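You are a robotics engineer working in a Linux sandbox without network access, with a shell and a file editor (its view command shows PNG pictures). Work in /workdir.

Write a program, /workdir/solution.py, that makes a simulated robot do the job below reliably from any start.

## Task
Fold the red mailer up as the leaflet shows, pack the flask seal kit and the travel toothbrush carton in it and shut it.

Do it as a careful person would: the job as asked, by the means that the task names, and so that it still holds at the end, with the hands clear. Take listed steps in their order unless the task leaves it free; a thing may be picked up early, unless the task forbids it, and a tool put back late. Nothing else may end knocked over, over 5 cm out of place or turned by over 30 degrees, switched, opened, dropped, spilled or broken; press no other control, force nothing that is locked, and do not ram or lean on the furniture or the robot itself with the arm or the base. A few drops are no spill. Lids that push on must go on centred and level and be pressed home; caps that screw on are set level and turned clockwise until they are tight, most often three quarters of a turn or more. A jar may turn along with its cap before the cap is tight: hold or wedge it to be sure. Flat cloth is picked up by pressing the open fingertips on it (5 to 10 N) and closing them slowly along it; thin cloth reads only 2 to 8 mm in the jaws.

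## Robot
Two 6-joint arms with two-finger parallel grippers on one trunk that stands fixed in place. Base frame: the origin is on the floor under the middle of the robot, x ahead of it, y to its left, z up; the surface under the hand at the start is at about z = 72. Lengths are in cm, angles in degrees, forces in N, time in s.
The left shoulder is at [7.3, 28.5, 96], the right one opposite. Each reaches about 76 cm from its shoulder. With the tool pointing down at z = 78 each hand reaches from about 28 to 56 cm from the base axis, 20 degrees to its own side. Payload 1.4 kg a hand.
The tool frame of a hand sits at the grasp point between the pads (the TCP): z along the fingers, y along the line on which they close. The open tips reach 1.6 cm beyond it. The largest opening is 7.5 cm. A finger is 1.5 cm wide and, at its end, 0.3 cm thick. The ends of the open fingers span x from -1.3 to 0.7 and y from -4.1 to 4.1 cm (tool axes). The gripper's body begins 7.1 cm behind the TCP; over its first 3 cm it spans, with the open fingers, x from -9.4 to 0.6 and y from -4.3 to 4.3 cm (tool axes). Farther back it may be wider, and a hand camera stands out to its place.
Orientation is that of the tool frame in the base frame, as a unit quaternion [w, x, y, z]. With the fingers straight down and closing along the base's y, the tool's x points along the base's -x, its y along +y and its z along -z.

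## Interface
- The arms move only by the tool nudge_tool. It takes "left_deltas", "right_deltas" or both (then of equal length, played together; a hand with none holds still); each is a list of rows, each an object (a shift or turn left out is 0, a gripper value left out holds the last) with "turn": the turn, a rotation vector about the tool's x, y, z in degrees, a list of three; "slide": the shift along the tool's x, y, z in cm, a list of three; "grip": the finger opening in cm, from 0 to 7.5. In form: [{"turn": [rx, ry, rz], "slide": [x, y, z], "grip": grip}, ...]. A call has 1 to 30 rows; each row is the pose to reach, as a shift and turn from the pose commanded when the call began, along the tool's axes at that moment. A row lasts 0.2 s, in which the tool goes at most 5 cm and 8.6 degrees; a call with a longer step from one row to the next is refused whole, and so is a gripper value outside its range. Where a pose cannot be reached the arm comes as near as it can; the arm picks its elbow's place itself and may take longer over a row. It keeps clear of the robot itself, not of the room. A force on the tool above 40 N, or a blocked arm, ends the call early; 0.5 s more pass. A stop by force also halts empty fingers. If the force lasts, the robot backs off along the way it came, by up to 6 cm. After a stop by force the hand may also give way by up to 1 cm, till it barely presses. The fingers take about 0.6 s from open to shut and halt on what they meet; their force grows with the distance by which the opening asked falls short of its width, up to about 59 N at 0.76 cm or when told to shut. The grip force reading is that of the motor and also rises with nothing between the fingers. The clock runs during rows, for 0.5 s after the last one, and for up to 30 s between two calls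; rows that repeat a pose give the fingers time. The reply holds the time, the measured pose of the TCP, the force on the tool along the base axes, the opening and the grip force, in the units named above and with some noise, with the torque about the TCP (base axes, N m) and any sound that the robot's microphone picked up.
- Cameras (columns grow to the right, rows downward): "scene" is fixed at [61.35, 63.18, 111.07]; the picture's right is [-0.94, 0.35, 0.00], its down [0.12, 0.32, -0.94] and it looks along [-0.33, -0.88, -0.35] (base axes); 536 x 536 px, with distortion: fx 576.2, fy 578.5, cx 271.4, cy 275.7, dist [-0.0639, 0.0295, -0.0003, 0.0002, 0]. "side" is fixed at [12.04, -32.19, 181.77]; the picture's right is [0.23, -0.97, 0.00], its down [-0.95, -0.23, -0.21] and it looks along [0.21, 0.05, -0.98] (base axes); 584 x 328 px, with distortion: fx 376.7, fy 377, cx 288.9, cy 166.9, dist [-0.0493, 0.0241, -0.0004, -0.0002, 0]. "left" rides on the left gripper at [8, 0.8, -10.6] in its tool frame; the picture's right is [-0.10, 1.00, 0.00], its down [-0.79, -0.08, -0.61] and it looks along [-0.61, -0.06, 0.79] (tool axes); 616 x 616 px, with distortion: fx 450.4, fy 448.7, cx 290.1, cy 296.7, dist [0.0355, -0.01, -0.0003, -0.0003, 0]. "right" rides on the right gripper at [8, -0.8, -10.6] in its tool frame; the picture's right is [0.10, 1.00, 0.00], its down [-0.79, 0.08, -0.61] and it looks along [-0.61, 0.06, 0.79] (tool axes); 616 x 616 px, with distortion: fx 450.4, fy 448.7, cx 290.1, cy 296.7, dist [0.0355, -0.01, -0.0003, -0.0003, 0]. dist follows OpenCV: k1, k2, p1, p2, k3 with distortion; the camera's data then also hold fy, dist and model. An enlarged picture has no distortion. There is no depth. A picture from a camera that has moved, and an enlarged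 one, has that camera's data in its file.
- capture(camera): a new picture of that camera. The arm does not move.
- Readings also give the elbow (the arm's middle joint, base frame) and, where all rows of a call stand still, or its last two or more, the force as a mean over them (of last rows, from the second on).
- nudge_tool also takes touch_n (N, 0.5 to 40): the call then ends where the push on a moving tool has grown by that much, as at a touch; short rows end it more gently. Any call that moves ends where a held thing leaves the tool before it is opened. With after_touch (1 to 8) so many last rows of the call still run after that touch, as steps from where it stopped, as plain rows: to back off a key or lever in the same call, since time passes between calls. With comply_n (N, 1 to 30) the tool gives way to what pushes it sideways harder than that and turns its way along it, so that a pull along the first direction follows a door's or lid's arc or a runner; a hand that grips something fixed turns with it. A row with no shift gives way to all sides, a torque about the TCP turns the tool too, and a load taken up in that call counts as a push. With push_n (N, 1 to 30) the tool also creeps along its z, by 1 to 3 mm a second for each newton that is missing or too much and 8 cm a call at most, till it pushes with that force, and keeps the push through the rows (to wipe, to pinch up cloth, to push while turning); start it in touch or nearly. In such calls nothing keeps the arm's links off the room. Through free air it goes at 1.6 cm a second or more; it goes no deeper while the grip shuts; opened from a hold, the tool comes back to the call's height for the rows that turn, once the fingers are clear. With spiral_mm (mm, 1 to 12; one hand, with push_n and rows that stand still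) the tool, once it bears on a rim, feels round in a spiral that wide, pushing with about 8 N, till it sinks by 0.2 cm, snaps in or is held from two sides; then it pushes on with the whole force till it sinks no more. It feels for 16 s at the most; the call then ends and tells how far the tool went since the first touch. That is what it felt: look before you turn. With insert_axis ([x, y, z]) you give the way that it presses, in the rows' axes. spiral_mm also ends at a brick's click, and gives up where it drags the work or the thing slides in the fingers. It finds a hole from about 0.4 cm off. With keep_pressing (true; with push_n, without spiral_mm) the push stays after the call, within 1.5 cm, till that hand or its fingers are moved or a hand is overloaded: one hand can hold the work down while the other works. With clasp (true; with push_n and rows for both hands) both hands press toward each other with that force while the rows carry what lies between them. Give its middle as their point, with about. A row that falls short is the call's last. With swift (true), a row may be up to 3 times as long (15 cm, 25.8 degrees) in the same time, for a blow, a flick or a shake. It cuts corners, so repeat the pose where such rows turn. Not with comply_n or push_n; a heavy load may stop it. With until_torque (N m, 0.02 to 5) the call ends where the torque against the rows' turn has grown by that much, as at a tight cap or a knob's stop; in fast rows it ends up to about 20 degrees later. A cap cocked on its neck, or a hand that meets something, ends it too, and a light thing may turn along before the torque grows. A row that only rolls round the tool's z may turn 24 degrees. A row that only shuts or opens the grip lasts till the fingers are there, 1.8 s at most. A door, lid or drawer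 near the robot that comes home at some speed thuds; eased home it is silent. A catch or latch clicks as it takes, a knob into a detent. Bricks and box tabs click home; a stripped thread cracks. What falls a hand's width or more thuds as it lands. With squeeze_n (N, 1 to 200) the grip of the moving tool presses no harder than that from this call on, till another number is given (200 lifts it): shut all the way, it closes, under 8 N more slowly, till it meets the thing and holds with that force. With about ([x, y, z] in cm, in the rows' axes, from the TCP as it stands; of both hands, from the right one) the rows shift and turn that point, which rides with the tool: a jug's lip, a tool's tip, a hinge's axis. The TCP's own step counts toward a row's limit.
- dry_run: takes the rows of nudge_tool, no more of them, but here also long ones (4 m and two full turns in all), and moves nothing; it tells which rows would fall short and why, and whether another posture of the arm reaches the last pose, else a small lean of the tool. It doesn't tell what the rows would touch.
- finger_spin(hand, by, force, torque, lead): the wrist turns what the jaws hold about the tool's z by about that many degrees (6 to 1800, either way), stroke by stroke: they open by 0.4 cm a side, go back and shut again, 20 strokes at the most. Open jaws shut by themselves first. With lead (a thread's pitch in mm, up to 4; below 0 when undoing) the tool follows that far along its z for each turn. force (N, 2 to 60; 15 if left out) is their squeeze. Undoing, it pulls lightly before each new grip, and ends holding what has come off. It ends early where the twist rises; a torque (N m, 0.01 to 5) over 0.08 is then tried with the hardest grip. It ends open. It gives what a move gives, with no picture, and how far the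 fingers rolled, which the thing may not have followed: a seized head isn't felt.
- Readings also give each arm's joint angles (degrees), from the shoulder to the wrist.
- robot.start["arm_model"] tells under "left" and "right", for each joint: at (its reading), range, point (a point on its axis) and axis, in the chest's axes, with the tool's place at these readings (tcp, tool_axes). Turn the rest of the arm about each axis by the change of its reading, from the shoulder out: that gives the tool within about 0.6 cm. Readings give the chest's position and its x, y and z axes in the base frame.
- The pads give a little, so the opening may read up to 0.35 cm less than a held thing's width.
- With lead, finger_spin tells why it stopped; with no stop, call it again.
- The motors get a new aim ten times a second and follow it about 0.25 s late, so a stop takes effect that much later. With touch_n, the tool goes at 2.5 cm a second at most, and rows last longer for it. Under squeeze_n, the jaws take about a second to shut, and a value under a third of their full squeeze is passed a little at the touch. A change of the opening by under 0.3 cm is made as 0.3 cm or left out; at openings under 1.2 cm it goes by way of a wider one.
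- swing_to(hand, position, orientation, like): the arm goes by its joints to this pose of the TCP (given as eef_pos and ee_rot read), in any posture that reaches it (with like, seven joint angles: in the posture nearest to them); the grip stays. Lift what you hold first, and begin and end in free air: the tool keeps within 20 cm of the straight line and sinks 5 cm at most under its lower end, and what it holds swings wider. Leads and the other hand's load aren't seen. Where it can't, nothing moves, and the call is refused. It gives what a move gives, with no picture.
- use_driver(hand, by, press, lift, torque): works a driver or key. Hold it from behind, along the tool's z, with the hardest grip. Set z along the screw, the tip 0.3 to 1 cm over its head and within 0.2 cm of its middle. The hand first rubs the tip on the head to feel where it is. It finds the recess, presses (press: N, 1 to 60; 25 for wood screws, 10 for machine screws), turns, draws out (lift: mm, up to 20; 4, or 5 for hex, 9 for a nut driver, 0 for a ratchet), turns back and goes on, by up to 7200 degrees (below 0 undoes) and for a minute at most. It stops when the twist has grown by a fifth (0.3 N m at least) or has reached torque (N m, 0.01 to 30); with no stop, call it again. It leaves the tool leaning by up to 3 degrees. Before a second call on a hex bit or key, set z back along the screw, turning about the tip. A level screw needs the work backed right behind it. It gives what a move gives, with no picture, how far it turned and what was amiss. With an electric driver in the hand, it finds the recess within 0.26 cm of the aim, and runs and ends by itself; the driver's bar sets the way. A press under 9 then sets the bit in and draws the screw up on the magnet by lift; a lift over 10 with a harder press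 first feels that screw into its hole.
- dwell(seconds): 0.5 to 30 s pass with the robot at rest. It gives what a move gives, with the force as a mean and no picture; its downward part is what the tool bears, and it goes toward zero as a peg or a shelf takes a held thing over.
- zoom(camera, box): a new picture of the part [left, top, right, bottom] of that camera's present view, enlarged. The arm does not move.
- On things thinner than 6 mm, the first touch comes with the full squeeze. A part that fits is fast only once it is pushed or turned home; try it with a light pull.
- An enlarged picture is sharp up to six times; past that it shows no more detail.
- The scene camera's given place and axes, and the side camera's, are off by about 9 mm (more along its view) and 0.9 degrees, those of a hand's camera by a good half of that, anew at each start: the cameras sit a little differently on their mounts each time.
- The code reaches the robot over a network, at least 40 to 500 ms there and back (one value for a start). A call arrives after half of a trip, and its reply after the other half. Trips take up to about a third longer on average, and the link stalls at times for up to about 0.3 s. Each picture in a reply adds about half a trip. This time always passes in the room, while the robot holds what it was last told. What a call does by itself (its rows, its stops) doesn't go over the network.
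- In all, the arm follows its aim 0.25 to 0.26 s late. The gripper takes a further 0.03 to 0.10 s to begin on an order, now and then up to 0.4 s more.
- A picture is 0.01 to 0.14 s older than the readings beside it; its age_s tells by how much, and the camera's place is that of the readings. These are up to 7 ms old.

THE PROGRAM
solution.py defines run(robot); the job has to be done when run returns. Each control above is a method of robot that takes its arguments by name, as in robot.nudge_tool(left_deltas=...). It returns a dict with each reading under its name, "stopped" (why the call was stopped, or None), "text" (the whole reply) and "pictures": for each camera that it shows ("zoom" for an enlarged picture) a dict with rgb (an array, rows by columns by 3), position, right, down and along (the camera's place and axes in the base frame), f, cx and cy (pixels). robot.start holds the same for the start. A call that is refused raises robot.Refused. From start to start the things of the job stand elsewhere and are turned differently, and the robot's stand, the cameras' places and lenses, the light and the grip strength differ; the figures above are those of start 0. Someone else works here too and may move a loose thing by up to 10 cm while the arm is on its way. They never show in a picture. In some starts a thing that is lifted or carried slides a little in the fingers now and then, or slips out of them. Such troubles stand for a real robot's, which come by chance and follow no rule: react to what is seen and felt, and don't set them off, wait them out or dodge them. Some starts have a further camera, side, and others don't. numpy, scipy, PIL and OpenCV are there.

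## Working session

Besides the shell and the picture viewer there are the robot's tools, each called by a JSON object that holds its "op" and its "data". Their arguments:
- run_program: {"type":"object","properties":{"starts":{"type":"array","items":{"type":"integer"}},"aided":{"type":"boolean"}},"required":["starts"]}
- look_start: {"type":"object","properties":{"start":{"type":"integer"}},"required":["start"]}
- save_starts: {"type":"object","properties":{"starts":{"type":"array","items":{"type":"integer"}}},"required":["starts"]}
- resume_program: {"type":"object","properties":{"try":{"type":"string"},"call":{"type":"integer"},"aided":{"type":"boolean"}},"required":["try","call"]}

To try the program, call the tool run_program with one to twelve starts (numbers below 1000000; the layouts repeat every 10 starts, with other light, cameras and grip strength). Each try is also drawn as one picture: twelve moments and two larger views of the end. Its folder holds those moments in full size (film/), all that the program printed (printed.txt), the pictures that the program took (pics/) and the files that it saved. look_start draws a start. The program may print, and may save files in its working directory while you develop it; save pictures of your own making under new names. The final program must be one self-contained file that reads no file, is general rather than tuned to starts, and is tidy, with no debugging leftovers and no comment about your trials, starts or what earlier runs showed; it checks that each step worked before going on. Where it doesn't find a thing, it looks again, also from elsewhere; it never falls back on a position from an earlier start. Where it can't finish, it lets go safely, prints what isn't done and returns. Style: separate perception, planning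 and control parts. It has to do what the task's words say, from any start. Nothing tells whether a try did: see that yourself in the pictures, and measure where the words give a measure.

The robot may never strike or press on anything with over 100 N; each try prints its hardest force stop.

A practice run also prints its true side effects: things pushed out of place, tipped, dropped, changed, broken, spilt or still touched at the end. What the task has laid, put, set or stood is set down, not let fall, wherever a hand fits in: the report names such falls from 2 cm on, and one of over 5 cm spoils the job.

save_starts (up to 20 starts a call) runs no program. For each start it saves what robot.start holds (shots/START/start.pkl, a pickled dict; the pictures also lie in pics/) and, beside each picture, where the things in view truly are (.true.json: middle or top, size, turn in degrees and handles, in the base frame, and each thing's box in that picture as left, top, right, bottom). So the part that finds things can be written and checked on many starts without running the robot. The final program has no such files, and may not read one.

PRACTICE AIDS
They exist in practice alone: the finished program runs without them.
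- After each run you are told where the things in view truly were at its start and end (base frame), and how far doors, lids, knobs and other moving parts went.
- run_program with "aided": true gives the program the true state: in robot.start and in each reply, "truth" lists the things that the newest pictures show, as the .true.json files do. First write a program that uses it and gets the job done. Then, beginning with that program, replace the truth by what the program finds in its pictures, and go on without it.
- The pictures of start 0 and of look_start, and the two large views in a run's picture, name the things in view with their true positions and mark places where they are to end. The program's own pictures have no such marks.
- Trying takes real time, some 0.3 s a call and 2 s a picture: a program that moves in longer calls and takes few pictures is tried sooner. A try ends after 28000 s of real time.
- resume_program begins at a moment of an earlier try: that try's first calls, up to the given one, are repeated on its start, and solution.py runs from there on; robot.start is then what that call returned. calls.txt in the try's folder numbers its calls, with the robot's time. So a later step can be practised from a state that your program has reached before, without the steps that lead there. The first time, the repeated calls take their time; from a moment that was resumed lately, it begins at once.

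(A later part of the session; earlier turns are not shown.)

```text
truly, parts that move: red mailer right back ear turns from 90 (shut) to 0 (open) degrees: 0 at the start, -25.8 to 143.8 on the way, 89.4 at the end; red mailer left front ear turns from 90 (shut) to 0 (open) degrees: -0 at the start, -20 to 159.6 on the way, 89.4 at the end; red mailer right outer wall turns from 90 (shut) to 0 (open) degrees: -0 at the start, -0 to 90.4 on the way, 89.6 at the end; red mailer right wall top turns from 90 (shut) to 0 (open) degrees: -0 at the start, -0 to 92.4 on the way, 85.8 at the end; red mailer front wall turns from 90 (shut) to 0 (open) degrees: 0 at the start, 0 to 143.6 on the way, 89.1 at the end; red mailer right inner wall turns from 90 (shut) to 0 (open) degrees: -0 at the start, -0 to 110.9 on the way, 93.5 at the end; red mailer right lid wing turns from 90 (shut) to 0 (open) degrees: 0 at the start, 0 to 0.1 on the way, 0 at the end; red mailer left outer wall turns from 90 (shut) to 0 (open) degrees: -0 at the start, -0 to 90.4 on the way, 89.6 at the end

start 16: the program ran to its end; ended at 515 s after 203 calls; force stops 0; side effects: spares mailer flap is still touched; picture: runs/084_start16/film.png
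truly, at the start (base frame, cm): red mailer middle [44.7, -3.1, 72.1], turned 180.0 degrees; flask seal kit middle [55.3, 23.2, 72.9], turned 89.0 degrees; red mailer inside top [44.7, -3.5, 72.3], turned 180.0 degrees; travel toothbrush carton middle [39.6, -40.7, 72.9], turned 108.0 degrees; red mailer right lid wing middle [33.7, -19.5, 72.1], turned to 0.0 degrees (shut 90.0, open 0.0); red mailer right back ear middle [33.0, -11.2, 72.1], turned to 0.0 degrees (shut 90.0, open 0.0); red mailer lid middle [44.7, -19.5, 72.1], turned to -0.0 degrees (shut 90.0, open 0.0); red mailer back wall middle [44.7, -11.4, 72.1], turned to -0.0 degrees (shut 90.0, open 0.0); red mailer tuck flap middle [44.7, -27.3, 72.1], turned to -0.0 degrees (shut 90.0, open 0.0); red mailer right outer wall middle [31.7, -3.1, 72.1], turned to -0.0 degrees (shut 90.0, open 0.0); red mailer right wall top middle [28.2, -3.1, 72.1], turned to -0.0 degrees (shut 90.0, open 0.0); red mailer right inner wall middle [24.8, -3.1, 72.1], turned to -0.0 degrees (shut 90.0, open 0.0); red mailer left lid wing middle [55.7, -19.5, 72.1], turned to 0.0 degrees (shut 90.0, open 0.0); red mailer left back ear middle [56.5, -11.3, 72.1], turned to 0.0 degrees (shut 90.0, open 0.0); red mailer right front ear middle [33.0, 5.1, 72.1], turned to -0.0 degrees (shut 90.0, open 0.0); red mailer front wall middle [44.7, 5.2, 72.1], turned to 0.0 degrees (shut 90.0, open 0.0)
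truly, at the end (base frame, cm): red mailer middle [41.2, 4.4, 72.3], turned -175.0 degrees; flask seal kit middle [42.9, 41.7, 72.9], turned 0.0 degrees; red mailer inside top [41.2, 4.0, 72.4], turned -175.0 degrees; travel toothbrush carton middle [42.7, -42.2, 72.9], turned 180.0 degrees; red mailer tuck flap middle [42.2, -6.1, 90.5], turned to 0.3 degrees (shut 90.0, open 0.0); red mailer lid middle [41.9, -3.9, 83.0], turned to -0.3 degrees (shut 90.0, open 0.0); red mailer right lid wing middle [31.0, -4.9, 83.0], turned to 0.1 degrees (shut 90.0, open 0.0); red mailer left lid wing middle [52.9, -2.8, 83.0], turned to 0.0 degrees (shut 90.0, open 0.0); red mailer front wall middle [40.6, 10.5, 75.3], turned to 69.8 degrees (shut 90.0, open 0.0); red mailer back wall middle [41.7, -1.6, 75.2], turned to 75.1 degrees (shut 90.0, open 0.0); red mailer right front ear middle [28.9, 9.4, 75.2], turned to 0.0 degrees (shut 90.0, open 0.0); red mailer right back ear middle [30.1, -3.2, 74.9], turned to -13.3 degrees (shut 90.0, open 0.0); red mailer left front ear middle [52.3, 11.6, 75.2], turned to 0.0 degrees (shut 90.0, open 0.0); red mailer left back ear middle [53.4, -1.0, 74.9], turned to -13.3 degrees (shut 90.0, open 0.0); red mailer right outer wall middle [28.2, 3.1, 72.3], turned to 0.0 degrees (shut 90.0, open 0.0); red mailer right wall top middle [24.7, 2.8, 72.3], turned to -0.0 degrees (shut 90.0, open 0.0)
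truly, parts that move: red mailer right lid wing turns from 90 (shut) to 0 (open) degrees: 0 at the start, 0 to 0.1 on the way, 0.1 at the end; red mailer right back ear turns from 90 (shut) to 0 (open) degrees: 0 at the start, -27.7 to 0.1 on the way, -13.3 at the end; red mailer lid turns from 90 (shut) to 0 (open) degrees: -0 at the start, -1.5 to 2.6 on the way, -0.3 at the end; red mailer back wall turns from 90 (shut) to 0 (open) degrees: -0 at the start, -0 to 146.4 on the way, 75.1 at the end; red mailer tuck flap turns from 90 (shut) to 0 (open) degrees: -0 at the start, -0 to 1.2 on the way, 0.3 at the end; red mailer right outer wall turns from 90 (shut) to 0 (open) degrees: -0 at the start, -0 to 2.3 on the way, 0 at the end; red mailer right wall top turns from 90 (shut) to 0 (open) degrees: -0 at the start, -0 to -0 on the way, -0 at the end; red mailer right inner wall turns from 90 (shut) to 0 (open) degrees: -0 at the start, -0 to -0 on the way, -0 at the end

start 17: the program ran to its end; ended at 1301 s after 506 calls; force stops 0; side effects: none; picture: runs/084_start17/film.png
truly, at the start (base frame, cm): red mailer middle [45.8, -12.2, 72.1], turned -125.0 degrees; flask seal kit middle [41.7, 11.8, 72.9], turned -44.0 degrees; red mailer inside top [46.2, -12.5, 72.3], turned -125.0 degrees; travel toothbrush carton middle [46.1, -41.4, 72.9], turned -32.0 degrees; red mailer front wall middle [39.1, -7.5, 72.1], turned to 0.0 degrees (shut 90.0, open 0.0); red mailer left front ear middle [45.9, 2.1, 72.1], turned to -0.0 degrees (shut 90.0, open 0.0); red mailer right front ear middle [32.4, -17.1, 72.1], turned to -0.0 degrees (shut 90.0, open 0.0); red mailer left outer wall middle [53.3, -1.6, 72.1], turned to -0.0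 degrees (shut 90.0, open 0.0); red mailer right outer wall middle [38.4, -22.9, 72.1], turned to -0.0 degrees (shut 90.0, open 0.0); red mailer left wall top middle [55.3, 1.3, 72.1], turned to -0.0 degrees (shut 90.0, open 0.0); red mailer right wall top middle [36.4, -25.7, 72.1], turned to -0.0 degrees (shut 90.0, open 0.0); red mailer right inner wall middle [34.4, -28.5, 72.1], turned to -0.0 degrees (shut 90.0, open 0.0); red mailer left inner wall middle [57.3, 4.0, 72.1], turned to -0.0 degrees (shut 90.0, open 0.0); red mailer back wall middle [52.7, -17.0, 72.1], turned to -0.0 degrees (shut 90.0, open 0.0); red mailer left back ear middle [59.3, -7.3, 72.1], turned to 0.0 degrees (shut 90.0, open 0.0); red mailer right back ear middle [45.8, -26.5, 72.1], turned to 0.0 degrees (shut 90.0, open 0.0)
truly, at the end (base frame, cm): red mailer middle [39.9, -0.2, 72.1], turned -91.0 degrees; flask seal kit middle [41.7, 41.8, 72.9], turned 0.0 degrees; red mailer inside top [40.3, -0.2, 72.3], turned -91.0 degrees; travel toothbrush carton middle [41.0, -42.1, 72.9], turned 0.0 degrees; red mailer right lid wing middle [44.9, -11.3, 83.4], turned to 0.0 degrees (shut 90.0, open 0.0); red mailer right wall top middle [39.8, -9.7, 78.5], turned to 85.6 degrees (shut 90.0, open 0.0); red mailer tuck flap middle [45.1, -0.3, 91.2], turned to 1.1 degrees (shut 90.0, open 0.0); red mailer left lid wing middle [45.3, 10.7, 83.4], turned to 1.2 degrees (shut 90.0, open 0.0); red mailer left wall top middle [40.1, 9.3, 78.5], turned to 85.8 degrees (shut 90.0, open 0.0); red mailer right outer wall middle [39.7, -10.0, 75.3], turned to 89.6 degrees (shut 90.0, open 0.0); red mailer right inner wall middle [39.8, -9.3, 75.4], turned to 93.8 degrees (shut 90.0, open 0.0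); red mailer right front ear middle [36.8, -9.6, 75.2], turned to 89.4 degrees (shut 90.0, open 0.0); red mailer lid middle [45.1, -0.3, 83.4], turned to 0.7 degrees (shut 90.0, open 0.0); red mailer right back ear middle [42.7, -9.7, 75.2], turned to 89.4 degrees (shut 90.0, open 0.0); red mailer left front ear middle [37.2, 9.4, 75.2], turned to 89.4 degrees (shut 90.0, open 0.0); red mailer left inner wall middle [40.1, 9.0, 75.4], turned to 93.5 degrees (shut 90.0, open 0.0)
truly, parts that move: red mailer front wall turns from 90 (shut) to 0 (open) degrees: 0 at the start, 0 to 144.2 on the way, 89 at the end; red mailer left front ear turns from 90 (shut) to 0 (open) degrees: -0 at the start, -21.5 to 151.5 on the way, 89.4 at the end; red mailer right front ear turns from 90 (shut) to 0 (open) degrees: -0 at the start, -21.5 to 144.5 on the way, 89.4 at the end; red mailer left outer wall turns from 90 (shut) to 0 (open) degrees: -0 at the start, -0 to 90.4 on the way, 89.6 at the end; red mailer right outer wall turns from 90 (shut) to 0 (open) degrees: -0 at the start, -0 to 90.4 on the way, 89.6 at the end; red mailer left wall top turns from 90 (shut) to 0 (open) degrees: -0 at the start, -0 to 96.6 on the way, 85.8 at the end; red mailer right wall top turns from 90 (shut) to 0 (open) degrees: -0 at the start, -0 to 98.1 on the way, 85.6 at the end; red mailer right inner wall turns from 90 (shut) to 0 (open) degrees: -0 at the start, -0 to 111.2 on the way, 93.8 at the end

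start 18: the program ran to its end; ended at 523 s after 198 calls; force stops 0; side effects: spares mailer flap is still touched; picture: runs/084_start18/film.png
truly, at the start (base frame, cm): red mailer middle [35.9, 4.5, 72.1], turned -110.0 degrees; flask seal kit middle [39.1, 36.9, 72.9], turned 34.0 degrees; red mailer inside top [36.3, 4.4, 72.3], turned -110.0 degrees; travel toothbrush carton middle [41.0, -35.6, 72.9], turned 34.0 degrees; red mailer right wall top middle [30.3, -10.9, 72.1], turned to -0.0 degrees (shut 90.0, open 0.0); red mailer right outer wall middle [31.5, -7.7, 72.1], turned to -0.0 degrees (shut 90.0, open 0.0); red mailer right inner wall middle [29.1, -14.1, 72.1], turned to -0.0 degrees (shut 90.0, open 0.0); red mailer right back ear middle [39.5, -9.3, 72.1], turned to 0.0 degrees (shut 90.0, open 0.0); red mailer right front ear middle [24.2, -3.7, 72.1], turned to -0.0 degrees (shut 90.0, open 0.0); red mailer right lid wing middle [47.6, -11.4, 72.1], turned to 0.0 degrees (shut 90.0, open 0.0); red mailer back wall middle [43.7, 1.7, 72.1], turned to -0.0 degrees (shut 90.0, open 0.0); red mailer front wall middle [28.2, 7.4, 72.1], turned to 0.0 degrees (shut 90.0, open 0.0); red mailer lid middle [51.4, -1.1, 72.1], turned to -0.0 degrees (shut 90.0, open 0.0); red mailer left back ear middle [47.6, 12.8, 72.1], turned to 0.0 degrees (shut 90.0, open 0.0); red mailer tuck flap middle [58.7, -3.8, 72.1], turned to -0.0 degrees (shut 90.0, open 0.0); red mailer left outer wall middle [40.4, 16.8, 72.1], turned to -0.0 degrees (shut 90.0, open 0.0)
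truly, at the end (base frame, cm): red mailer middle [39.4, 6.3, 72.3], turned -172.0 degrees; flask seal kit middle [42.3, 41.9, 72.9], turned 0.0 degrees; red mailer inside top [39.5, 5.9, 72.5], turned -172.0 degrees; travel toothbrush carton middle [42.7, -41.8, 72.9], turned -1.0 degrees; red mailer tuck flap middle [41.0, -4.4, 90.4], turned to 0.9 degrees (shut 90.0, open 0.0); red mailer lid middle [40.6, -2.1, 82.9], turned to -0.4 degrees (shut 90.0, open 0.0); red mailer right lid wing middle [29.7, -3.6, 82.9], turned to 0.0 degrees (shut 90.0, open 0.0); red mailer left lid wing middle [51.5, -0.5, 82.9], turned to 0.0 degrees (shut 90.0, open 0.0); red mailer front wall middle [38.5, 12.6, 75.4], turned to 64.8 degrees (shut 90.0, open 0.0); red mailer back wall middle [40.3, 0.3, 75.2], turned to 75.0 degrees (shut 90.0, open 0.0); red mailer right front ear middle [26.9, 10.9, 75.3], turned to 0.0 degrees (shut 90.0, open 0.0); red mailer right back ear middle [28.8, -1.7, 74.9], turned to -11.0 degrees (shut 90.0, open 0.0); red mailer left front ear middle [50.2, 14.2, 75.3], turned to 0.0 degrees (shut 90.0, open 0.0); red mailer left back ear middle [51.9, 1.6, 74.9], turned to -11.5 degrees (shut 90.0, open 0.0); red mailer right outer wall middle [26.6, 4.5, 72.3], turned to 0.0 degrees (shut 90.0, open 0.0); red mailer right wall top middle [23.1, 4.0, 72.3], turned to -0.0 degrees (shut 90.0, open 0.0)
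truly, parts that move: red mailer right wall top turns from 90 (shut) to 0 (open) degrees: -0 at the start, -0 to -0 on the way, -0 at the end; red mailer right outer wall turns from 90 (shut) to 0 (open) degrees: -0 at the start, -0 to 1.4 on the way, 0 at the end; red mailer right inner wall turns from 90 (shut) to 0 (open) degrees: -0 at the start, -0 to -0 on the way, -0 at the end; red mailer right back ear turns from 90 (shut) to 0 (open) degrees: 0 at the start, -27.9 to 0.1 on the way, -11 at the end; red mailer right front ear turns from 90 (shut) to 0 (open) degrees: -0 at the start, -0 to -0 on the way, 0 at the end; red mailer right lid wing turns from 90 (shut) to 0 (open) degrees: 0 at the start, 0 to 0.1 on the way, 0 at the end; red mailer back wall turns from 90 (shut) to 0 (open) degrees: -0 at the start, -0 to 147 on the way, 75 at the end; red mailer front wall turns from 90 (shut) to 0 (open) degrees: 0 at the start, 0 to 114.6 on the way, 64.8 at the end

start 19: the program ran to its end; ended at 1393 s after 479 calls; force stops 0; side effects: none; picture: runs/084_start19/film.png
truly, at the start (base frame, cm): red mailer middle [48.8, 11.6, 72.1], turned -146.0 degrees; flask seal kit middle [43.0, 41.6, 72.9], turned -86.0 degrees; red mailer inside top [49.1, 11.2, 72.3], turned -146.0 degrees; travel toothbrush carton middle [32.1, -31.7, 72.9], turned 136.0 degrees; red mailer right inner wall middle [32.4, 0.3, 72.1], turned to -0.0 degrees (shut 90.0, open 0.0); red mailer right wall top middle [35.2, 2.2, 72.1], turned to -0.0 degrees (shut 90.0, open 0.0); red mailer right back ear middle [43.8, -1.8, 72.1], turned to 0.0 degrees (shut 90.0, open 0.0); red mailer right outer wall middle [38.1, 4.2, 72.1], turned to -0.0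 degrees (shut 90.0, open 0.0); red mailer right lid wing middle [49.1, -8.2, 72.1], turned to 0.0 degrees (shut 90.0, open 0.0); red mailer right front ear middle [34.5, 11.6, 72.1], turned to -0.0 degrees (shut 90.0, open 0.0); red mailer front wall middle [44.2, 18.4, 72.1], turned to 0.0 degrees (shut 90.0, open 0.0); red mailer back wall middle [53.5, 4.7, 72.1], turned to -0.0 degrees (shut 90.0, open 0.0); red mailer lid middle [58.1, -2.0, 72.1], turned to -0.0 degrees (shut 90.0, open 0.0); red mailer left front ear middle [53.9, 24.9, 72.1], turned to -0.0 degrees (shut 90.0, open 0.0); red mailer tuck flap middle [62.5, -8.4, 72.1], turned to -0.0 degrees (shut 90.0, open 0.0); red mailer left outer wall middle [59.6, 18.9, 72.1], turned to -0.0 degrees (shut 90.0, open 0.0)
truly, at the end (base frame, cm): red mailer middle [41.3, -0.2, 72.1], turned -91.0 degrees; flask seal kit middle [41.2, -0.1, 73.2], turned 179.0 degrees; red mailer inside top [41.7, -0.3, 72.3], turned -91.0 degrees; travel toothbrush carton middle [40.9, 0.0, 75.0], turned -91.0 degrees; red mailer tuck flap middle [46.5, -0.4, 91.2], turned to 1.0 degrees (shut 90.0, open 0.0); red mailer right lid wing middle [46.3, -11.4, 83.4], turned to 0.0 degrees (shut 90.0, open 0.0); red mailer left lid wing middle [46.8, 10.6, 83.4], turned to 1.3 degrees (shut 90.0, open 0.0); red mailer left wall top middle [41.6, 9.3, 78.5], turned to 85.6 degrees (shut 90.0, open 0.0); red mailer right wall top middle [41.1, -9.8, 78.5], turned to 85.6 degrees (shut 90.0, open 0.0); red mailer lid middle [46.5, -0.4, 83.4], turned to 0.8 degrees (shut 90.0, open 0.0); red mailer left front ear middle [38.6, 9.3, 75.2], turned to 89.4 degrees (shut 90.0, open 0.0); red mailer left inner wall middle [41.6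, 8.9, 75.4], turned to 93.7 degrees (shut 90.0, open 0.0); red mailer left outer wall middle [41.6, 9.6, 75.3], turned to 89.6 degrees (shut 90.0, open 0.0); red mailer right inner wall middle [41.1, -9.4, 75.4], turned to 93.7 degrees (shut 90.0, open 0.0); red mailer right outer wall middle [41.1, -10.1, 75.3], turned to 89.6 degrees (shut 90.0, open 0.0); red mailer right front ear middle [38.2, -9.7, 75.2], turned to 89.4 degrees (shut 90.0, open 0.0)
truly, parts that move: red mailer right inner wall turns from 90 (shut) to 0 (open) degrees: -0 at the start, -0 to 109.8 on the way, 93.7 at the end; red mailer right wall top turns from 90 (shut) to 0 (open) degrees: -0 at the start, -0 to 96.1 on the way, 85.6 at the end; red mailer right back ear turns from 90 (shut) to 0 (open) degrees: 0 at the start, -24.4 to 143.4 on the way, 89.4 at the end; red mailer right outer wall turns from 90 (shut) to 0 (open) degrees: -0 at the start, -0 to 90.4 on the way, 89.6 at the end; red mailer right lid wing turns from 90 (shut) to 0 (open) degrees: 0 at the start, 0 to 0.1 on the way, 0 at the end; red mailer right front ear turns from 90 (shut) to 0 (open) degrees: -0 at the start, -25.4 to 140.4 on the way, 89.4 at the end; red mailer front wall turns from 90 (shut) to 0 (open) degrees: 0 at the start, 0 to 145.6 on the way, 89.2 at the end; red mailer back wall turns from 90 (shut) to 0 (open) degrees: -0 at the start, -0 to 145.2 on the way, 89.3 at the end
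```

```bash
cd /workdir; for s in 10 11 12 13 14 15 16 17 18 19; do f=$(find runs/084_start$s -name log.txt); echo "--- $s"; grep -E "TROUBLE|FAILED|BAD|inside|NOT|!!|stopped|DONE|thud" $f | cut -c1-230 | head -12; done
```

```text
--- 10
stopped stopped in row 3 (left hand): the held thing left the tool; the commanded pose is now the measured one
stopped stopped in row 3 (right hand): the held thing left the tool; the commanded pose is now the measured one
   NOT still there 422
TROUBLE the flask seal kit has been moved logged:2274 _put_in:2060 _carry:1771
   NOT still there 436
TROUBLE the flask seal kit has been moved logged:2274 _put_in:2060 _carry:1771
   inside green False 468  g(-0.1 -0.0 1.2 -90)
TROUBLE the flask seal kit is nowhere to be seen on the table logged:2274 _put_in:2059 item:2240 item:1535
   inside green False 501  g(-0.1 -0.0 1.2 -90)
TROUBLE the flask seal kit is nowhere to be seen on the table logged:2274 _put_in:2059 item:2240 item:1535
   inside green False 535  g(-0.1 -0.0 1.2 -90)
TROUBLE the flask seal kit is nowhere to be seen on the table logged:2274 _put_in:2059 item:2240 item:1535
--- 11
TROUBLE the move ended early: out of reach sweep:1670 move:1072 play:2209 play:1065
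#170  box 41.2 7.3 179 err(-0.2 0.0 -1) BAD front=77/77 back=83/77 feR=-2/0 feL=-3/0 
#174  box 41.0 7.3 179 err(-0.0 0.0 -1) BAD front=77/77 feR=-0/0 feL=-8/0 
#178  box 41.1 7.3 179 err(0.2 -0.1 -2) BAD front=77/77 feR=-1/0 feL=-1/0 
FAILED raising the front and back walls the mailer does not look as it should raise_walls:1892 until:2277 until:1750 mailer:1560
--- 12
stopped stopped in row 3 (left hand): the held thing left the tool; the commanded pose is now the measured one
TROUBLE the side wall has sprung open logged:2274 _roll_side:2042
stopped stopped in row 3 (right hand): the held thing left the tool; the commanded pose is now the measured one
   NOT still there 470
TROUBLE the flask seal kit has been moved logged:2274 _put_in:2060 _carry:1771
   NOT still there 484
TROUBLE the flask seal kit has been moved logged:2274 _put_in:2060 _carry:1771
   NOT still there 498
TROUBLE the flask seal kit has been moved logged:2274 _put_in:2060 _carry:1771
   NOT still there 512
TROUBLE the flask seal kit has been moved logged:2274 _put_in:2060 _carry:1771
   NOT still there 526
--- 13
stopped stopped in row 3 (left hand): the held thing left the tool; the commanded pose is now the measured one
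stopped stopped in row 3 (right hand): the held thing left the tool; the commanded pose is now the measured one
   inside green True 435  g(0.1 0.2 1.2 89)
#459  box 40.2 0.2 -90 err(-0.0 -0.0 -0) BAD   g(0.1 0.2 1.2 89) p(-0.3 -0.7 3.0 0)
#463  box 40.2 0.3 -90 err(-0.1 -0.1 -0) BAD   g(0.1 0.2 1.2 89) p(-0.3 -0.7 3.0 0)
#467  box 40.2 0.2 -90 err(-0.0 -0.1 -0) BAD   g(0.1 0.2 1.2 89) p(-0.3 -0.7 3.0 0)
FAILED packing the mailer does not look as it should pack:2066 until:2277 until:1750 mailer:1560
--- 14
stopped stopped in row 3 (left hand): the held thing left the tool; the commanded pose is now the measured one
stopped stopped in row 3 (right hand): the held thing left the tool; the commanded pose is now the measured one
   NOT still there 410
TROUBLE the flask seal kit has been moved logged:2274 _put_in:2060 _carry:1771
   NOT still there 425
TROUBLE the flask seal kit has been moved logged:2274 _put_in:2060 _carry:1771
   inside green True 457  g(0.0 0.2 1.2 -90)
#480  box 41.1 -0.6 -90 err(0.2 0.1 0) BAD   g(0.1 0.1 1.2 -90) p(0.1 -0.6 3.0 0)
#484  box 41.0 -0.5 -90 err(0.0 -0.0 0) BAD   g(0.1 0.1 1.2 -90) p(0.1 -0.6 3.0 0)
#488  box 41.1 -0.5 -89 err(0.1 0.1 0) BAD   g(0.1 0.1 1.2 -90) p(0.1 -0.6 3.0 0)
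FAILED packing the mailer does not look as it should pack:2066 until:2277 until:1750 mailer:1560
--- 15
stopped stopped in row 3 (left hand): the held thing left the tool; the commanded pose is now the measured one
TROUBLE the side wall has sprung open logged:2274 _roll_side:2042
stopped stopped in row 3 (right hand): the held thing left the tool; the commanded pose is now the measured one
   NOT still there 453
TROUBLE the flask seal kit has been moved logged:2274 _put_in:2060 _carry:1771
   NOT still there 467
TROUBLE the flask seal kit has been moved logged:2274 _put_in:2060 _carry:1771
   NOT still there 480
TROUBLE the flask seal kit has been moved logged:2274 _put_in:2060 _carry:1771
   NOT still there 494
TROUBLE the flask seal kit has been moved logged:2274 _put_in:2060 _carry:1771
   NOT still there 508
--- 16
TROUBLE the move ended early: out of reach sweep:1670 move:1072 play:2209 play:1065
#193  box 41.3 6.0 179 err(-0.7 -0.0 -2) BAD front=70/70 back=81/76 feR=-18/0 feL=-2/0 
#197  box 40.3 5.9 -179 err(0.3 0.0 1) BAD front=71/70 feR=-20/0 feL=-0/0 
#201  box 39.9 4.4 -175 err(0.5 0.1 0) tilt1 BAD front=45/70 back=81/75 feR=-21/0 beR=-17/-13 feL=-9/0 
FAILED raising the front and back walls the mailer does not look as it should raise_walls:1892 until:2277 until:1750 mailer:1560
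--- 17
stopped stopped in row 3 (left hand): the held thing left the tool; the commanded pose is now the measured one
stopped stopped in row 3 (right hand): the held thing left the tool; the commanded pose is now the measured one
   NOT still there 426
TROUBLE the flask seal kit has been moved logged:2274 _put_in:2060 _carry:1771
   NOT still there 440
TROUBLE the flask seal kit has been moved logged:2274 _put_in:2060 _carry:1771
   NOT still there 454
TROUBLE the flask seal kit has been moved logged:2274 _put_in:2060 _carry:1771
   NOT still there 469
TROUBLE the flask seal kit has been moved logged:2274 _put_in:2060 _carry:1771
   NOT still there 483
TROUBLE the flask seal kit has been moved logged:2274 _put_in:2060 _carry:1771
--- 18
TROUBLE the move ended early: out of reach sweep:1670 move:1072 play:2209 play:1065
#188  box 39.7 7.6 -179 err(-0.1 0.0 0) BAD front=66/65 back=82/76 feR=-3/0 feL=1/0 
#192  box 39.6 7.6 -179 err(0.0 0.0 0) BAD front=65/65 back=87/76 feR=0/0 feL=-14/0 beL=-16/-12 
#196  box 39.0 6.1 -172 err(0.2 0.3 -0) tilt2 BAD front=48/65 back=85/75 feR=-22/0 beR=-15/-11 feL=-13/0 
FAILED raising the front and back walls the mailer does not look as it should raise_walls:1892 until:2277 until:1750 mailer:1560
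--- 19
stopped stopped in row 10 (right hand): the arm was blocked (hand on something outside); the commanded pose is now the measured one
TROUBLE the move ended early: stopped in row 10 (right hand): the arm was blocked (hand on something outside); the commanded pose is now the measured one hold_down:1571 move:1072 play:2209 play:1065
stopped stopped in row 3 (left hand): the held thing left the tool; the commanded pose is now the measured one
   !! arms gap 0.86 _press_home
   inside green True 444  g(-0.1 -0.1 1.2 -90)
#469  box 40.1 -0.1 -91 err(0.1 -0.1 -1) BAD   g(-0.1 -0.1 1.2 -90) p(-0.2 -0.4 3.0 0)
#473  box 40.0 -0.0 -91 err(0.0 -0.2 -1) BAD   g(-0.1 -0.1 1.2 -90) p(-0.2 -0.4 3.0 0)
#477  box 40.1 -0.1 -91 err(0.1 -0.1 -1) BAD   g(-0.1 -0.1 1.2 -90) p(-0.2 -0.4 3.0 0)
FAILED packing the mailer does not look as it should pack:2066 until:2277 until:1750 mailer:1560
```

```bash
cd /workdir; grep -n "def shows_within" -B42 -A14 src/d_see.py
```

```text
329-        if max(abs(other.angles[crease] - box.angles[crease]) for crease in PANELS) > 5:
330-            best = better(best, other)
331-    return best
332-
333-
334-def search_item(article, picture, level=TABLE_Z):
335-    """The places in a picture where the article may be lying at that level, each with its fit (up to 1)."""
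336-    length, width, height = article.size
337-    left, found = opened(picture.hues[article.hue], 1), []
338-    while left.any() and len(found) < 3:
339-        _, labels, stats, centroids = cv2.connectedComponentsWithStats(np.uint8(left))
340-        label = 1 + stats[1:, cv2.CC_STAT_AREA].argmax()
341-        scale = picture.scale(picture.on_level(centroids[label], level + height)[0])
342-        patch = left & grown(labels == label, 0.5 * length * scale)
343-        left = left & ~patch
344-        spot = picture.on_level(np.argwhere(patch).mean(0)[::-1], level + height)[0]
345-        if patch.sum() < 2 * scale ** 2 or not (15 < spot[0] < 75 and abs(spot[1]) < 70):
346-            found.append((0.0, None))
347-            continue
348-        ground = picture.light | picture.red
349-        body = closed(~ground & ~picture.hidden, 0.5 * scale) & grown(patch, 2.2 * scale)
350-        views = [(picture, cv2.blur(body - 1.0 * (ground & ~body), (3, 3)))]
351-        options = []
352-        for size, doubt in (((length, width, height), 0.0), ((length, height, width), 0.06)):
353-            points = size * np.array(list(itertools.product(np.linspace(-0.49, 0.49, 21),
354-                                                            np.linspace(-0.48, 0.48, 11), (0, 1))))
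355-            points += (level - TABLE_Z) * UP
356-            place, _ = best_overlap(points[::3], views, (*spot[:2], 0), (4, 4, 90), (0.7, 0.7, 12))
357-            place, score = best_overlap(points, views, place, (0.75, 0.75, 8), (0.15, 0.15, 2))
358-            item = Item(pose(rot(UP, place[2]), (*place[:2], level + size[2] / 2)), np.array(size))
359-            covered = (picture.paint([outline_of(item, picture)]) & body).sum() / max(body.sum(), 1)
360-            options.append((min(score, covered) - doubt, item))
361-        found.append(max(options, key=lambda option: option[0]))
362-    return [(score, item) for score, item in found if score > 0.25]
363-
364-
365-def outline_of(item, picture):
366-    """Those corners of an item that bound it in a picture."""
367-    corners = apply(item.pose, np.array(list(itertools.product((-0.5, 0.5), repeat=3))) * item.size)
368-    return corners[cv2.convexHull(np.float32(picture.project(corners)), returnPoints=False).ravel()]
369-
370-
371:def shows_within(article, picture, outline):
372-    """Whether the article's colour shows inside an outline, and nowhere beside it."""
373-    region, scale = picture.paint([outline]), picture.scale(outline.mean(0))
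374-    hue = opened(picture.hues[article.hue], 2) & grown(region, 10 * scale)
375-    return (hue & grown(region, 0.7 * scale)).sum() > 0.93 * hue.sum() + 0.5 * scale ** 2
376-
377-
378-Sighting = namedtuple('Sighting', 'arm q camera weight')
379-
380-
381-def sight_blank(picture, box, rough):
382-    """Where a hand's camera stood, in the frame of the flat blank that it shows; None if that is not clear."""
383-    picture.locate()
384-    if rough:
385-        box, _ = search_mailer(box, [picture], (10, 10, 12), (1.25, 1.25, 4))
```

```bash
cd /workdir; sed -n 1,333p src/d_see.py
```

```text
# ===========================================================================
# Perception
# ===========================================================================

def sample(image, pixels):
    """Values of an image at pixels of any shape; zero outside it."""
    flat = np.asarray(pixels, np.float32).reshape(-1, 2)
    padded = np.concatenate([flat, np.zeros((-len(flat) % 1024 + 1024, 2), np.float32)]).reshape(-1, 1024, 2)
    values = cv2.remap(np.asarray(image, np.float32), padded, None, cv2.INTER_LINEAR)
    return values.ravel()[:len(flat)].reshape(np.shape(pixels)[:-1])


def grown(mask, radius):
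    return cv2.distanceTransform(np.uint8(~mask), cv2.DIST_L2, 5) <= max(radius, 1)


def closed(mask, radius):
    return ~grown(~grown(mask, radius), radius)


def opened(mask, radius):
    return ~closed(~mask, radius)


class Picture:
    """A picture, sorted by colour; `pose` maps its camera's axes (right, down, along) into the base frame."""

    def __init__(self, data, arms, camera):
        self.pose = self.given = camera_pose(data)
        self.arm = next((arm for arm in arms if arm.name == camera), None)
        if self.arm:
            self.q = self.arm.kin.solve(self.pose @ inv(self.arm.mount))
            self.locate()
        self.f = np.array([data['f'], data.get('fy', data['f'])], float)
        self.c = np.array([data['cx'], data['cy']], float)
        self.dist = np.zeros(5) if data.get('dist') is None else np.asarray(data['dist'], float)
        self.shape = data['rgb'].shape[:2]
        self.hidden = self._behind(arms)
        self._sort(cv2.GaussianBlur(data['rgb'].astype(np.float32), (0, 0), 0.9))

    def locate(self):
        """Place a hand's camera by what is known of its arm."""
        self.pose = self.given = self.arm.camera(self.arm.errors.true_pose(self.q))

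    def _behind(self, arms):
        """Where the robot's own arms stand in the way."""
        mask = np.zeros(self.shape, np.uint8)
        for arm in arms:
            centres = arm.balls(arm.pose, arm.opening)
            margin = 0.3 if arm is self.arm else 1.5
            for pixel, depth, radius in zip(self.project(centres), self.depth(centres), BALL_RADII):
                if depth > radius + 2 and np.abs(pixel - self.c).max() < 1.1 * self.f[0]:
                    size = (radius + margin) * self.f[0] / depth
                    cv2.circle(mask, tuple(pixel.astype(int).tolist()), int(size), 1, -1)
        return mask > 0

    def _sort(self, rgb):
        level = rgb.min(2)
        plain = (level > 0.62 * rgb.max(2)) & ~self.hidden
        bright = plain & (level >= np.percentile(level[plain], 50)) if plain.any() else ~plain
        r, g, b = np.moveaxis(rgb / np.maximum(np.median(rgb[bright], 0), 60), 2, 0)
        least, most = np.minimum(np.minimum(r, g), b), np.maximum(np.maximum(r, g), b)
        if self.arm:
            black = opened((most < 0.5) & (most < 1.22 * least + 0.03), 4)
            self.hidden |= grown(black & grown(self.hidden, 60), 5)
        self.redness, self.paleness = r - 0.55 * (g + b), (g + b + 0.05) / (2 * r + 0.1)
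        self.red = (r > 1.65 * np.maximum(g, b) + 0.02) & ~self.hidden
        self.solid_red = opened(self.red, 1)
        self.light = (least > 0.5) & (least > 0.65 * most) & ~self.hidden
        self.hues = {'green': (g > 1.2 * r + 0.02) & (b < 1.25 * g) & (b > 1.1 * r) & (g < 0.65) & ~self.hidden,
                     'purple': (b > 1.5 * g + 0.03) & (r > 1.15 * g) & (b > 1.15 * r) & ~self.hidden}

    def depth(self, points):
        return (points - self.pose[:3, 3]) @ self.pose[:3, 2]

    def scale(self, point):
        """Pixels to the centimetre at a point."""
        return self.f[0] / max(np.linalg.norm(point - self.pose[:3, 3]), 10.0)

    def project(self, points):
        Q = (points - self.pose[:3, 3]) @ self.pose[:3, :3]
        x, y = np.moveaxis(Q[..., :2] / np.maximum(Q[..., 2:], 0.5), -1, 0)
        k1, k2, p1, p2, k3 = self.dist
        r2 = np.minimum(x * x + y * y, 1.5)
        radial = 1 + r2 * (k1 + r2 * (k2 + r2 * k3))
        return np.stack([x * radial + 2 * p1 * x * y + p2 * (r2 + 2 * x * x),
                         y * radial + 2 * p2 * x * y + p1 * (r2 + 2 * y * y)], -1) * self.f + self.c

    def on_level(self, pixels, z):
        """Where the rays through the pixels meet a level plane."""
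        K = np.array([[self.f[0], 0, self.c[0]], [0, self.f[1], self.c[1]], [0, 0, 1]])
        xy = cv2.undistortPoints(np.asarray(pixels, float).reshape(-1, 1, 2), K, self.dist).reshape(-1, 2)
        rays = np.column_stack([xy, np.ones(len(xy))]) @ self.pose[:3, :3].T
        return self.pose[:3, 3] + rays * (z - self.pose[2, 3]) / np.minimum(rays[:, 2:], -1e-3)

    def paint(self, polygons):
        mask = np.zeros(self.shape, np.uint8)
        for points in polygons:
            cv2.fillPoly(mask, [np.clip(16 * self.project(points), -1e5, 1e5).astype(np.int32)], 1, shift=4)
        return mask > 0


def best_overlap(points, views, middle, reach, steps):
    """The [x, y, yaw] near `middle` at which a thing's points fall on the most evidence, and their mean evidence.

    `views` pairs pictures with images that are positive where the thing shows and negative where it does not.
    """
    xs, ys, yaws = [m + s * np.arange(-math.ceil(r / s), math.ceil(r / s) + 1) for m, r, s in zip(middle, reach, steps)]
    places = np.array([(x, y, TABLE_Z) for x in xs for y in ys])
    scores = np.array([sum(sample(evidence, picture.project(points @ rot(UP, yaw).T + places[:, None])).mean(1)
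                           for picture, evidence in views) for yaw in yaws])
    turn, place = np.unravel_index(scores.argmax(), scores.shape)
    return (*places[place, :2], yaws[turn]), scores.max()


def _rim(name, step=0.4):
    """Points all round a panel, the outward direction at each, and whether the card ends there."""
    outline, points, outward = np.array(PANELS[name][3]), [], []
    for a, b in zip(outline, np.roll(outline, -1, 0)):
        count = max(1, int(np.linalg.norm(b - a) / step))
        points += [(*(a + (i + 0.5) / count * (b - a)), 0) for i in range(count)]
        outward += [np.cross(unit((*(b - a), 0)), UP) * np.sign(cv2.contourArea(np.float32(outline), True))] * count
    cut = [all(cv2.pointPolygonTest(np.float32(panel[3]), tuple((p + 0.1 * n)[:2]), False) < 0
               for panel in PANELS.values()) for p, n in zip(points, outward)]
    return np.array(points), np.array(outward), np.array(cut)


def _speckle(outline, step=2.0):
    """Points spread evenly over an outline's inside."""
    grid = itertools.product(np.arange(-23, 24, step), np.arange(-10.6, 28, step))
    inside = [(u, v, CARD) for u, v in grid if cv2.pointPolygonTest(np.float32(outline), (u, v), False) > 0]
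    return np.reshape(inside, (-1, 3))


RIMS = {name: _rim(name) for name in PANELS}
RIM_PANELS = np.concatenate([[name] * len(RIMS[name][0]) for name in PANELS])
RIM_IS_CUT = np.concatenate([RIMS[name][2] for name in PANELS])
SPECKLES = {name: _speckle(panel[3]) for name, panel in PANELS.items()}


def facing(box, picture):
    """Each panel's frame, moved to that face of the card which the camera sees."""
    eye = picture.pose[:3, 3]
    return {name: shifted(F, CARD * F[:3, 2] * ((eye - F[:3, 3]) @ F[:3, 2] > CARD / 2))
            for name, F in box.frames().items()}


def silhouette(box, picture):
    return picture.paint([apply(F, np.insert(PANELS[name][3], 2, 0, 1)) for name, F in facing(box, picture).items()])


def search_mailer(box, pictures, reach, steps):
    """The mailer, bent as it is, at the place within reach where it covers the most red."""
    points = np.concatenate([apply(F, SPECKLES[name]) for name, F in panel_frames(box.angles).items()])
    views = [(p, cv2.blur(p.red - 1.0 * p.light, (5, 5))) for p in pictures]
    place, score = best_overlap(points, views, (box.x, box.y, box.yaw), reach, steps)
    return box.at(*place), score


def misfit(box, picture):
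    """The areas (cm2) where the mailer should show and does not, and where red shows close beside it."""
    model, scale = silhouette(box, picture), picture.scale(box.pose[:3, 3])
    _, labels = cv2.connectedComponents(np.uint8(picture.solid_red))
    stray = np.isin(labels, labels[model & (labels > 0)]) & ~model & grown(model, 3 * scale)
    return [opened(wrong, 0.3 * scale).sum() / scale ** 2 for wrong in (model & picture.light, stray)]


def in_view(box, points, eye):
    """Which points of the card no other panel covers."""
    seen = np.ones(len(points), bool)
    for name, F in box.frames().items():
        P, E = apply(inv(F), points) - CARD / 2 * UP, apply(inv(F), eye) - CARD / 2 * UP
        through = P + (P[:, 2] / (P[:, 2] - E[2] + 1e-9))[:, None] * (E - P)
        normals, offsets = HULLS[name]
        seen &= ~((P[:, 2] * np.sign(E[2]) < -0.05) & ((through[:, :2] @ normals.T - offsets).max(1) < 0.2))
    return seen


def edge_on(box, names, eyes):
    """Whether any of the named panels turns only its edge to all these eyes."""
    return any(np.abs(unit(eyes - apply(F, RIMS[name][0].mean(0))) @ F[:3, 2]).max() < 0.2
               for name, F in box.frames().items() if name in names)


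Edges = namedtuple('Edges', 'points panels distances slopes')


def _probe(picture, frames, lift):
    """The panels' rims, their outward directions, their pixels, and the normals to them in the picture."""
    points = np.concatenate([apply(F, RIMS[name][0] + lift * UP) for name, F in frames.items()])
    outward = np.concatenate([RIMS[name][1] @ F[:3, :3].T for name, F in frames.items()])
    along = np.concatenate([np.cross(RIMS[name][1], UP) @ F[:3, :3].T for name, F in frames.items()])
    pixels = picture.project(points)
    return points, outward, pixels, unit(picture.project(points + 0.05 * along) - pixels + 1e-9)[:, ::-1] * (1, -1)


def _nearest_peaks(picture, points, pixels, normals, keep, reach, response):
    """Search across the kept points for the nearest peak of a response; NaN where there is none."""
    around = pixels[:, None] + np.array([-4, 0, 4])[:, None] * normals[:, None]
    keep = keep & (picture.depth(points) > 8) & (sample(~picture.hidden, around) > 0.99).all(1)
    points, pixels, normals = points[keep], pixels[keep], normals[keep]
    offsets = np.arange(-reach - 1, reach + 2)

    def read(image, across, along=0):
        return sample(image, pixels[:, None] + (offsets + across)[:, None] * normals[:, None]
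                      + along * normals[:, None, ::-1] * (1, -1))

    strength, valid = response(read)
    before, peak, after = strength[:, :-2], strength[:, 1:-1], strength[:, 2:]
    good = (peak >= before) & (peak > after) & valid[:, 1:-1]
    places = offsets[1:-1] + 0.5 * (before - after) / np.minimum(before - 2 * peak + after, -1e-9)
    nearest = np.where(good, np.abs(places), np.inf).argmin(1)
    distances = np.where(good, places, np.nan)[np.arange(len(points)), nearest]
    slopes = [((picture.project(points + 0.01 * e) - pixels) * normals).sum(1) / 0.01 for e in np.eye(3)]
    return Edges(points, RIM_PANELS[keep], distances, np.transpose(slopes))


def match_edges(box, picture, reach):
    """Points of the mailer's edges, how many pixels from each the edge shows, and how that changes as they move.

    Against the room an edge shows where red ends; against the mailer itself, as the pale line of its cut face.
    """
    def red_ends(read):
        drop = read(picture.redness, -1) - read(picture.redness, 1)
        return drop, ((drop > 0.035) & (read(picture.red, -3) > 0.5) & (read(picture.red, 3) < 0.5)
                      & (read(picture.hidden, 3) < 0.01))

    def pale_line(read):
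        middle, left, right = (np.mean([read(picture.paleness, across, along) for along in (-3, -1, 1, 3)], 0)
                               for across in (0, -4, 4))
        return middle, (middle > np.maximum(left, right) + 0.05) & (np.maximum(left, right) < 0.66)

    model, scale, eye = silhouette(box, picture), picture.scale(box.pose[:3, 3]), picture.pose[:3, 3]
    points, _, pixels, normals = _probe(picture, facing(box, picture), 0)
    beside = np.array([2.0, 0.45 * scale + 2])[:, None, None]
    ahead, behind = (sample(model, pixels + s * beside * normals) > 0.5 for s in (1, -1))
    normals[ahead[0]] *= -1
    bounding = ahead[0] & ~behind.any(0) | behind[0] & ~ahead.any(0)
    outer = _nearest_peaks(picture, points, pixels, normals, bounding, reach, red_ends)
    points, outward, pixels, normals = _probe(picture, box.frames(), CARD / 2)
    showing = (RIM_IS_CUT & ahead.all(0) & behind.all(0) & ((unit(eye - points) * outward).sum(1) > 0.45)
               & (points[:, 2] > TABLE_Z + 1) & in_view(box, points, eye))
    inner = _nearest_peaks(picture, points, pixels, normals, showing, reach, pale_line)
    return Edges(*map(np.concatenate, zip(outer, inner)))


Verdict = namedtuple('Verdict', 'cost share sound')


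def judge(box, pictures):
    """How badly the mailer explains the pictures, the share of its edges that show, and if that will do."""
    bare, stray = np.sum([misfit(box, picture) for picture in pictures], 0)
    matched = np.concatenate([np.abs(match_edges(box, picture, 3).distances) < 2.5 for picture in pictures])
    share = matched.sum() / (len(matched) + 10)
    return Verdict(bare + stray + 0.1 * (~matched).sum() - 0.2 * matched.sum(), share, bare < 6 and share > 0.62)


def fit_mailer(expected, pictures, spreads, shake=(0.06, 0.12), reaches=(24, 16, 10, 6, 4, 3)):
    """Fit the mailer's edges to the pictures.

    `spreads` tells how far its place, its yaw and its creases may be from what is expected, `shake` the same of
    the cameras, which are moved too. Returns the mailer and the covariance of the unknowns, the cameras' last.
    """
    creases = [name for name in spreads if name in PANELS]
    own = 3 + len(creases)
    prior = np.diag(1 / np.square([spreads['place']] * 2 + [spreads['yaw']] + [spreads[name] for name in creases]
                                  + list(np.repeat(shake, 3)) * len(pictures)))
    x, box = np.zeros(len(prior)), expected
    for picture in pictures:
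        picture.pose = picture.given
    for reach in reaches:
        frames, rows, distances = box.frames(), [], []
        for i, picture in enumerate(pictures):
            edges = match_edges(box, picture, reach)
            points, panels, d, slopes = (column[np.isfinite(edges.distances)] for column in edges)
            J = np.zeros((len(d), len(x)))
            J[:, :2], J[:, 2] = slopes[:, :2], np.radians(np.cross(points - box.pose[:3, 3], slopes)[:, 2])
            for j, name in enumerate(creases):
                _, point, axis, _ = PANELS[name]
                levers = np.cross(points - apply(frames[name], (*point, CARD / 2)), slopes)
                J[:, 3 + j] = np.radians(levers @ frames[name][:3, :2] @ axis) * np.isin(panels, CARRIED[name])
            J[:, own + 6 * i:own + 6 * i + 6] = -np.hstack(
                [slopes, np.radians(np.cross(points - picture.pose[:3, 3], slopes))])
            rows.append(J)
            distances.append(d)
        J, distances, step = np.concatenate(rows), np.concatenate(distances), np.zeros(len(x))
        for _ in range(6):
            weights = 0.25 / (max(0.7, reach / 6) ** 2 + (distances - J @ step) ** 2)
            H = J.T @ (J * weights[:, None]) + prior
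            step = np.linalg.solve(H, J.T @ (weights * distances) - prior @ x)
        x += step
        box = expected.at(expected.x + x[0], expected.y + x[1], expected.yaw + x[2]).bent(
            **{name: min(expected.angles[name] + change, 92 if name == 'lid' else 150)
               for name, change in zip(creases, x[3:])})
        for picture, change in zip(pictures, x[own:].reshape(-1, 6)):
            picture.pose = pose(from_rotvec(change[3:]) @ picture.given[:3, :3], picture.given[:3, 3] + change[:3])
    return box, np.linalg.inv(H)


def variants(box, name):
    """The ways in which a crease may have been left: a side wall's three curl together, a low lid has its flap in."""
    if name == 'lid':
        return [box.bent(lid=angle, flap=177 - angle if angle > 56 else flap)
                for angle in range(-17, 92, 6) for flap in {box.angles['flap'], 68}]
    if not name.startswith('inner'):
        return [box.bent(**{name: angle}) for angle in range(-18, 121, 6)]
    states = [(90, 180)] + list(itertools.product(range(6, 67, 12), range(0, 121, 30)))
    return [box.bent(**{'outer' + name[-1]: angle, 'top' + name[-1]: curl / 2, name: curl / 2}) for angle, curl in states]


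def track_mailer(expected, pictures, doubts):
    """The mailer in the pictures, and the verdict on it; `doubts` are the spreads of creases that may be far off."""
    spreads = dict({name: 2.5 if abs(a) > 12 else 1.0 for name, a in expected.angles.items()}, place=1.5, yaw=4.0)
    spreads.update(dict({'base': 0.3}, **doubts))

    def better(best, start):
        box, _ = fit_mailer(start, pictures, spreads, reaches=(24, 16, 10, 6, 4, 3) if best is None else (10, 6, 4, 3))
        verdict = judge(box, pictures)
        return (box, verdict) if best is None or verdict.cost < best[1].cost - 1.5 else best

    best = better(None, expected)
    if not best[1].sound:
        best = better(best, search_mailer(expected, pictures, (12, 12, 30), (1.0, 1.0, 4))[0])
    for name in [name for name in doubts if name in PANELS and doubts[name] > 7] * 2:
        box = best[0]
        other = min(variants(box, name), key=lambda other: judge(other, pictures).cost)
        if max(abs(other.angles[crease] - box.angles[crease]) for crease in PANELS) > 5:
            best = better(best, other)
    return best
```

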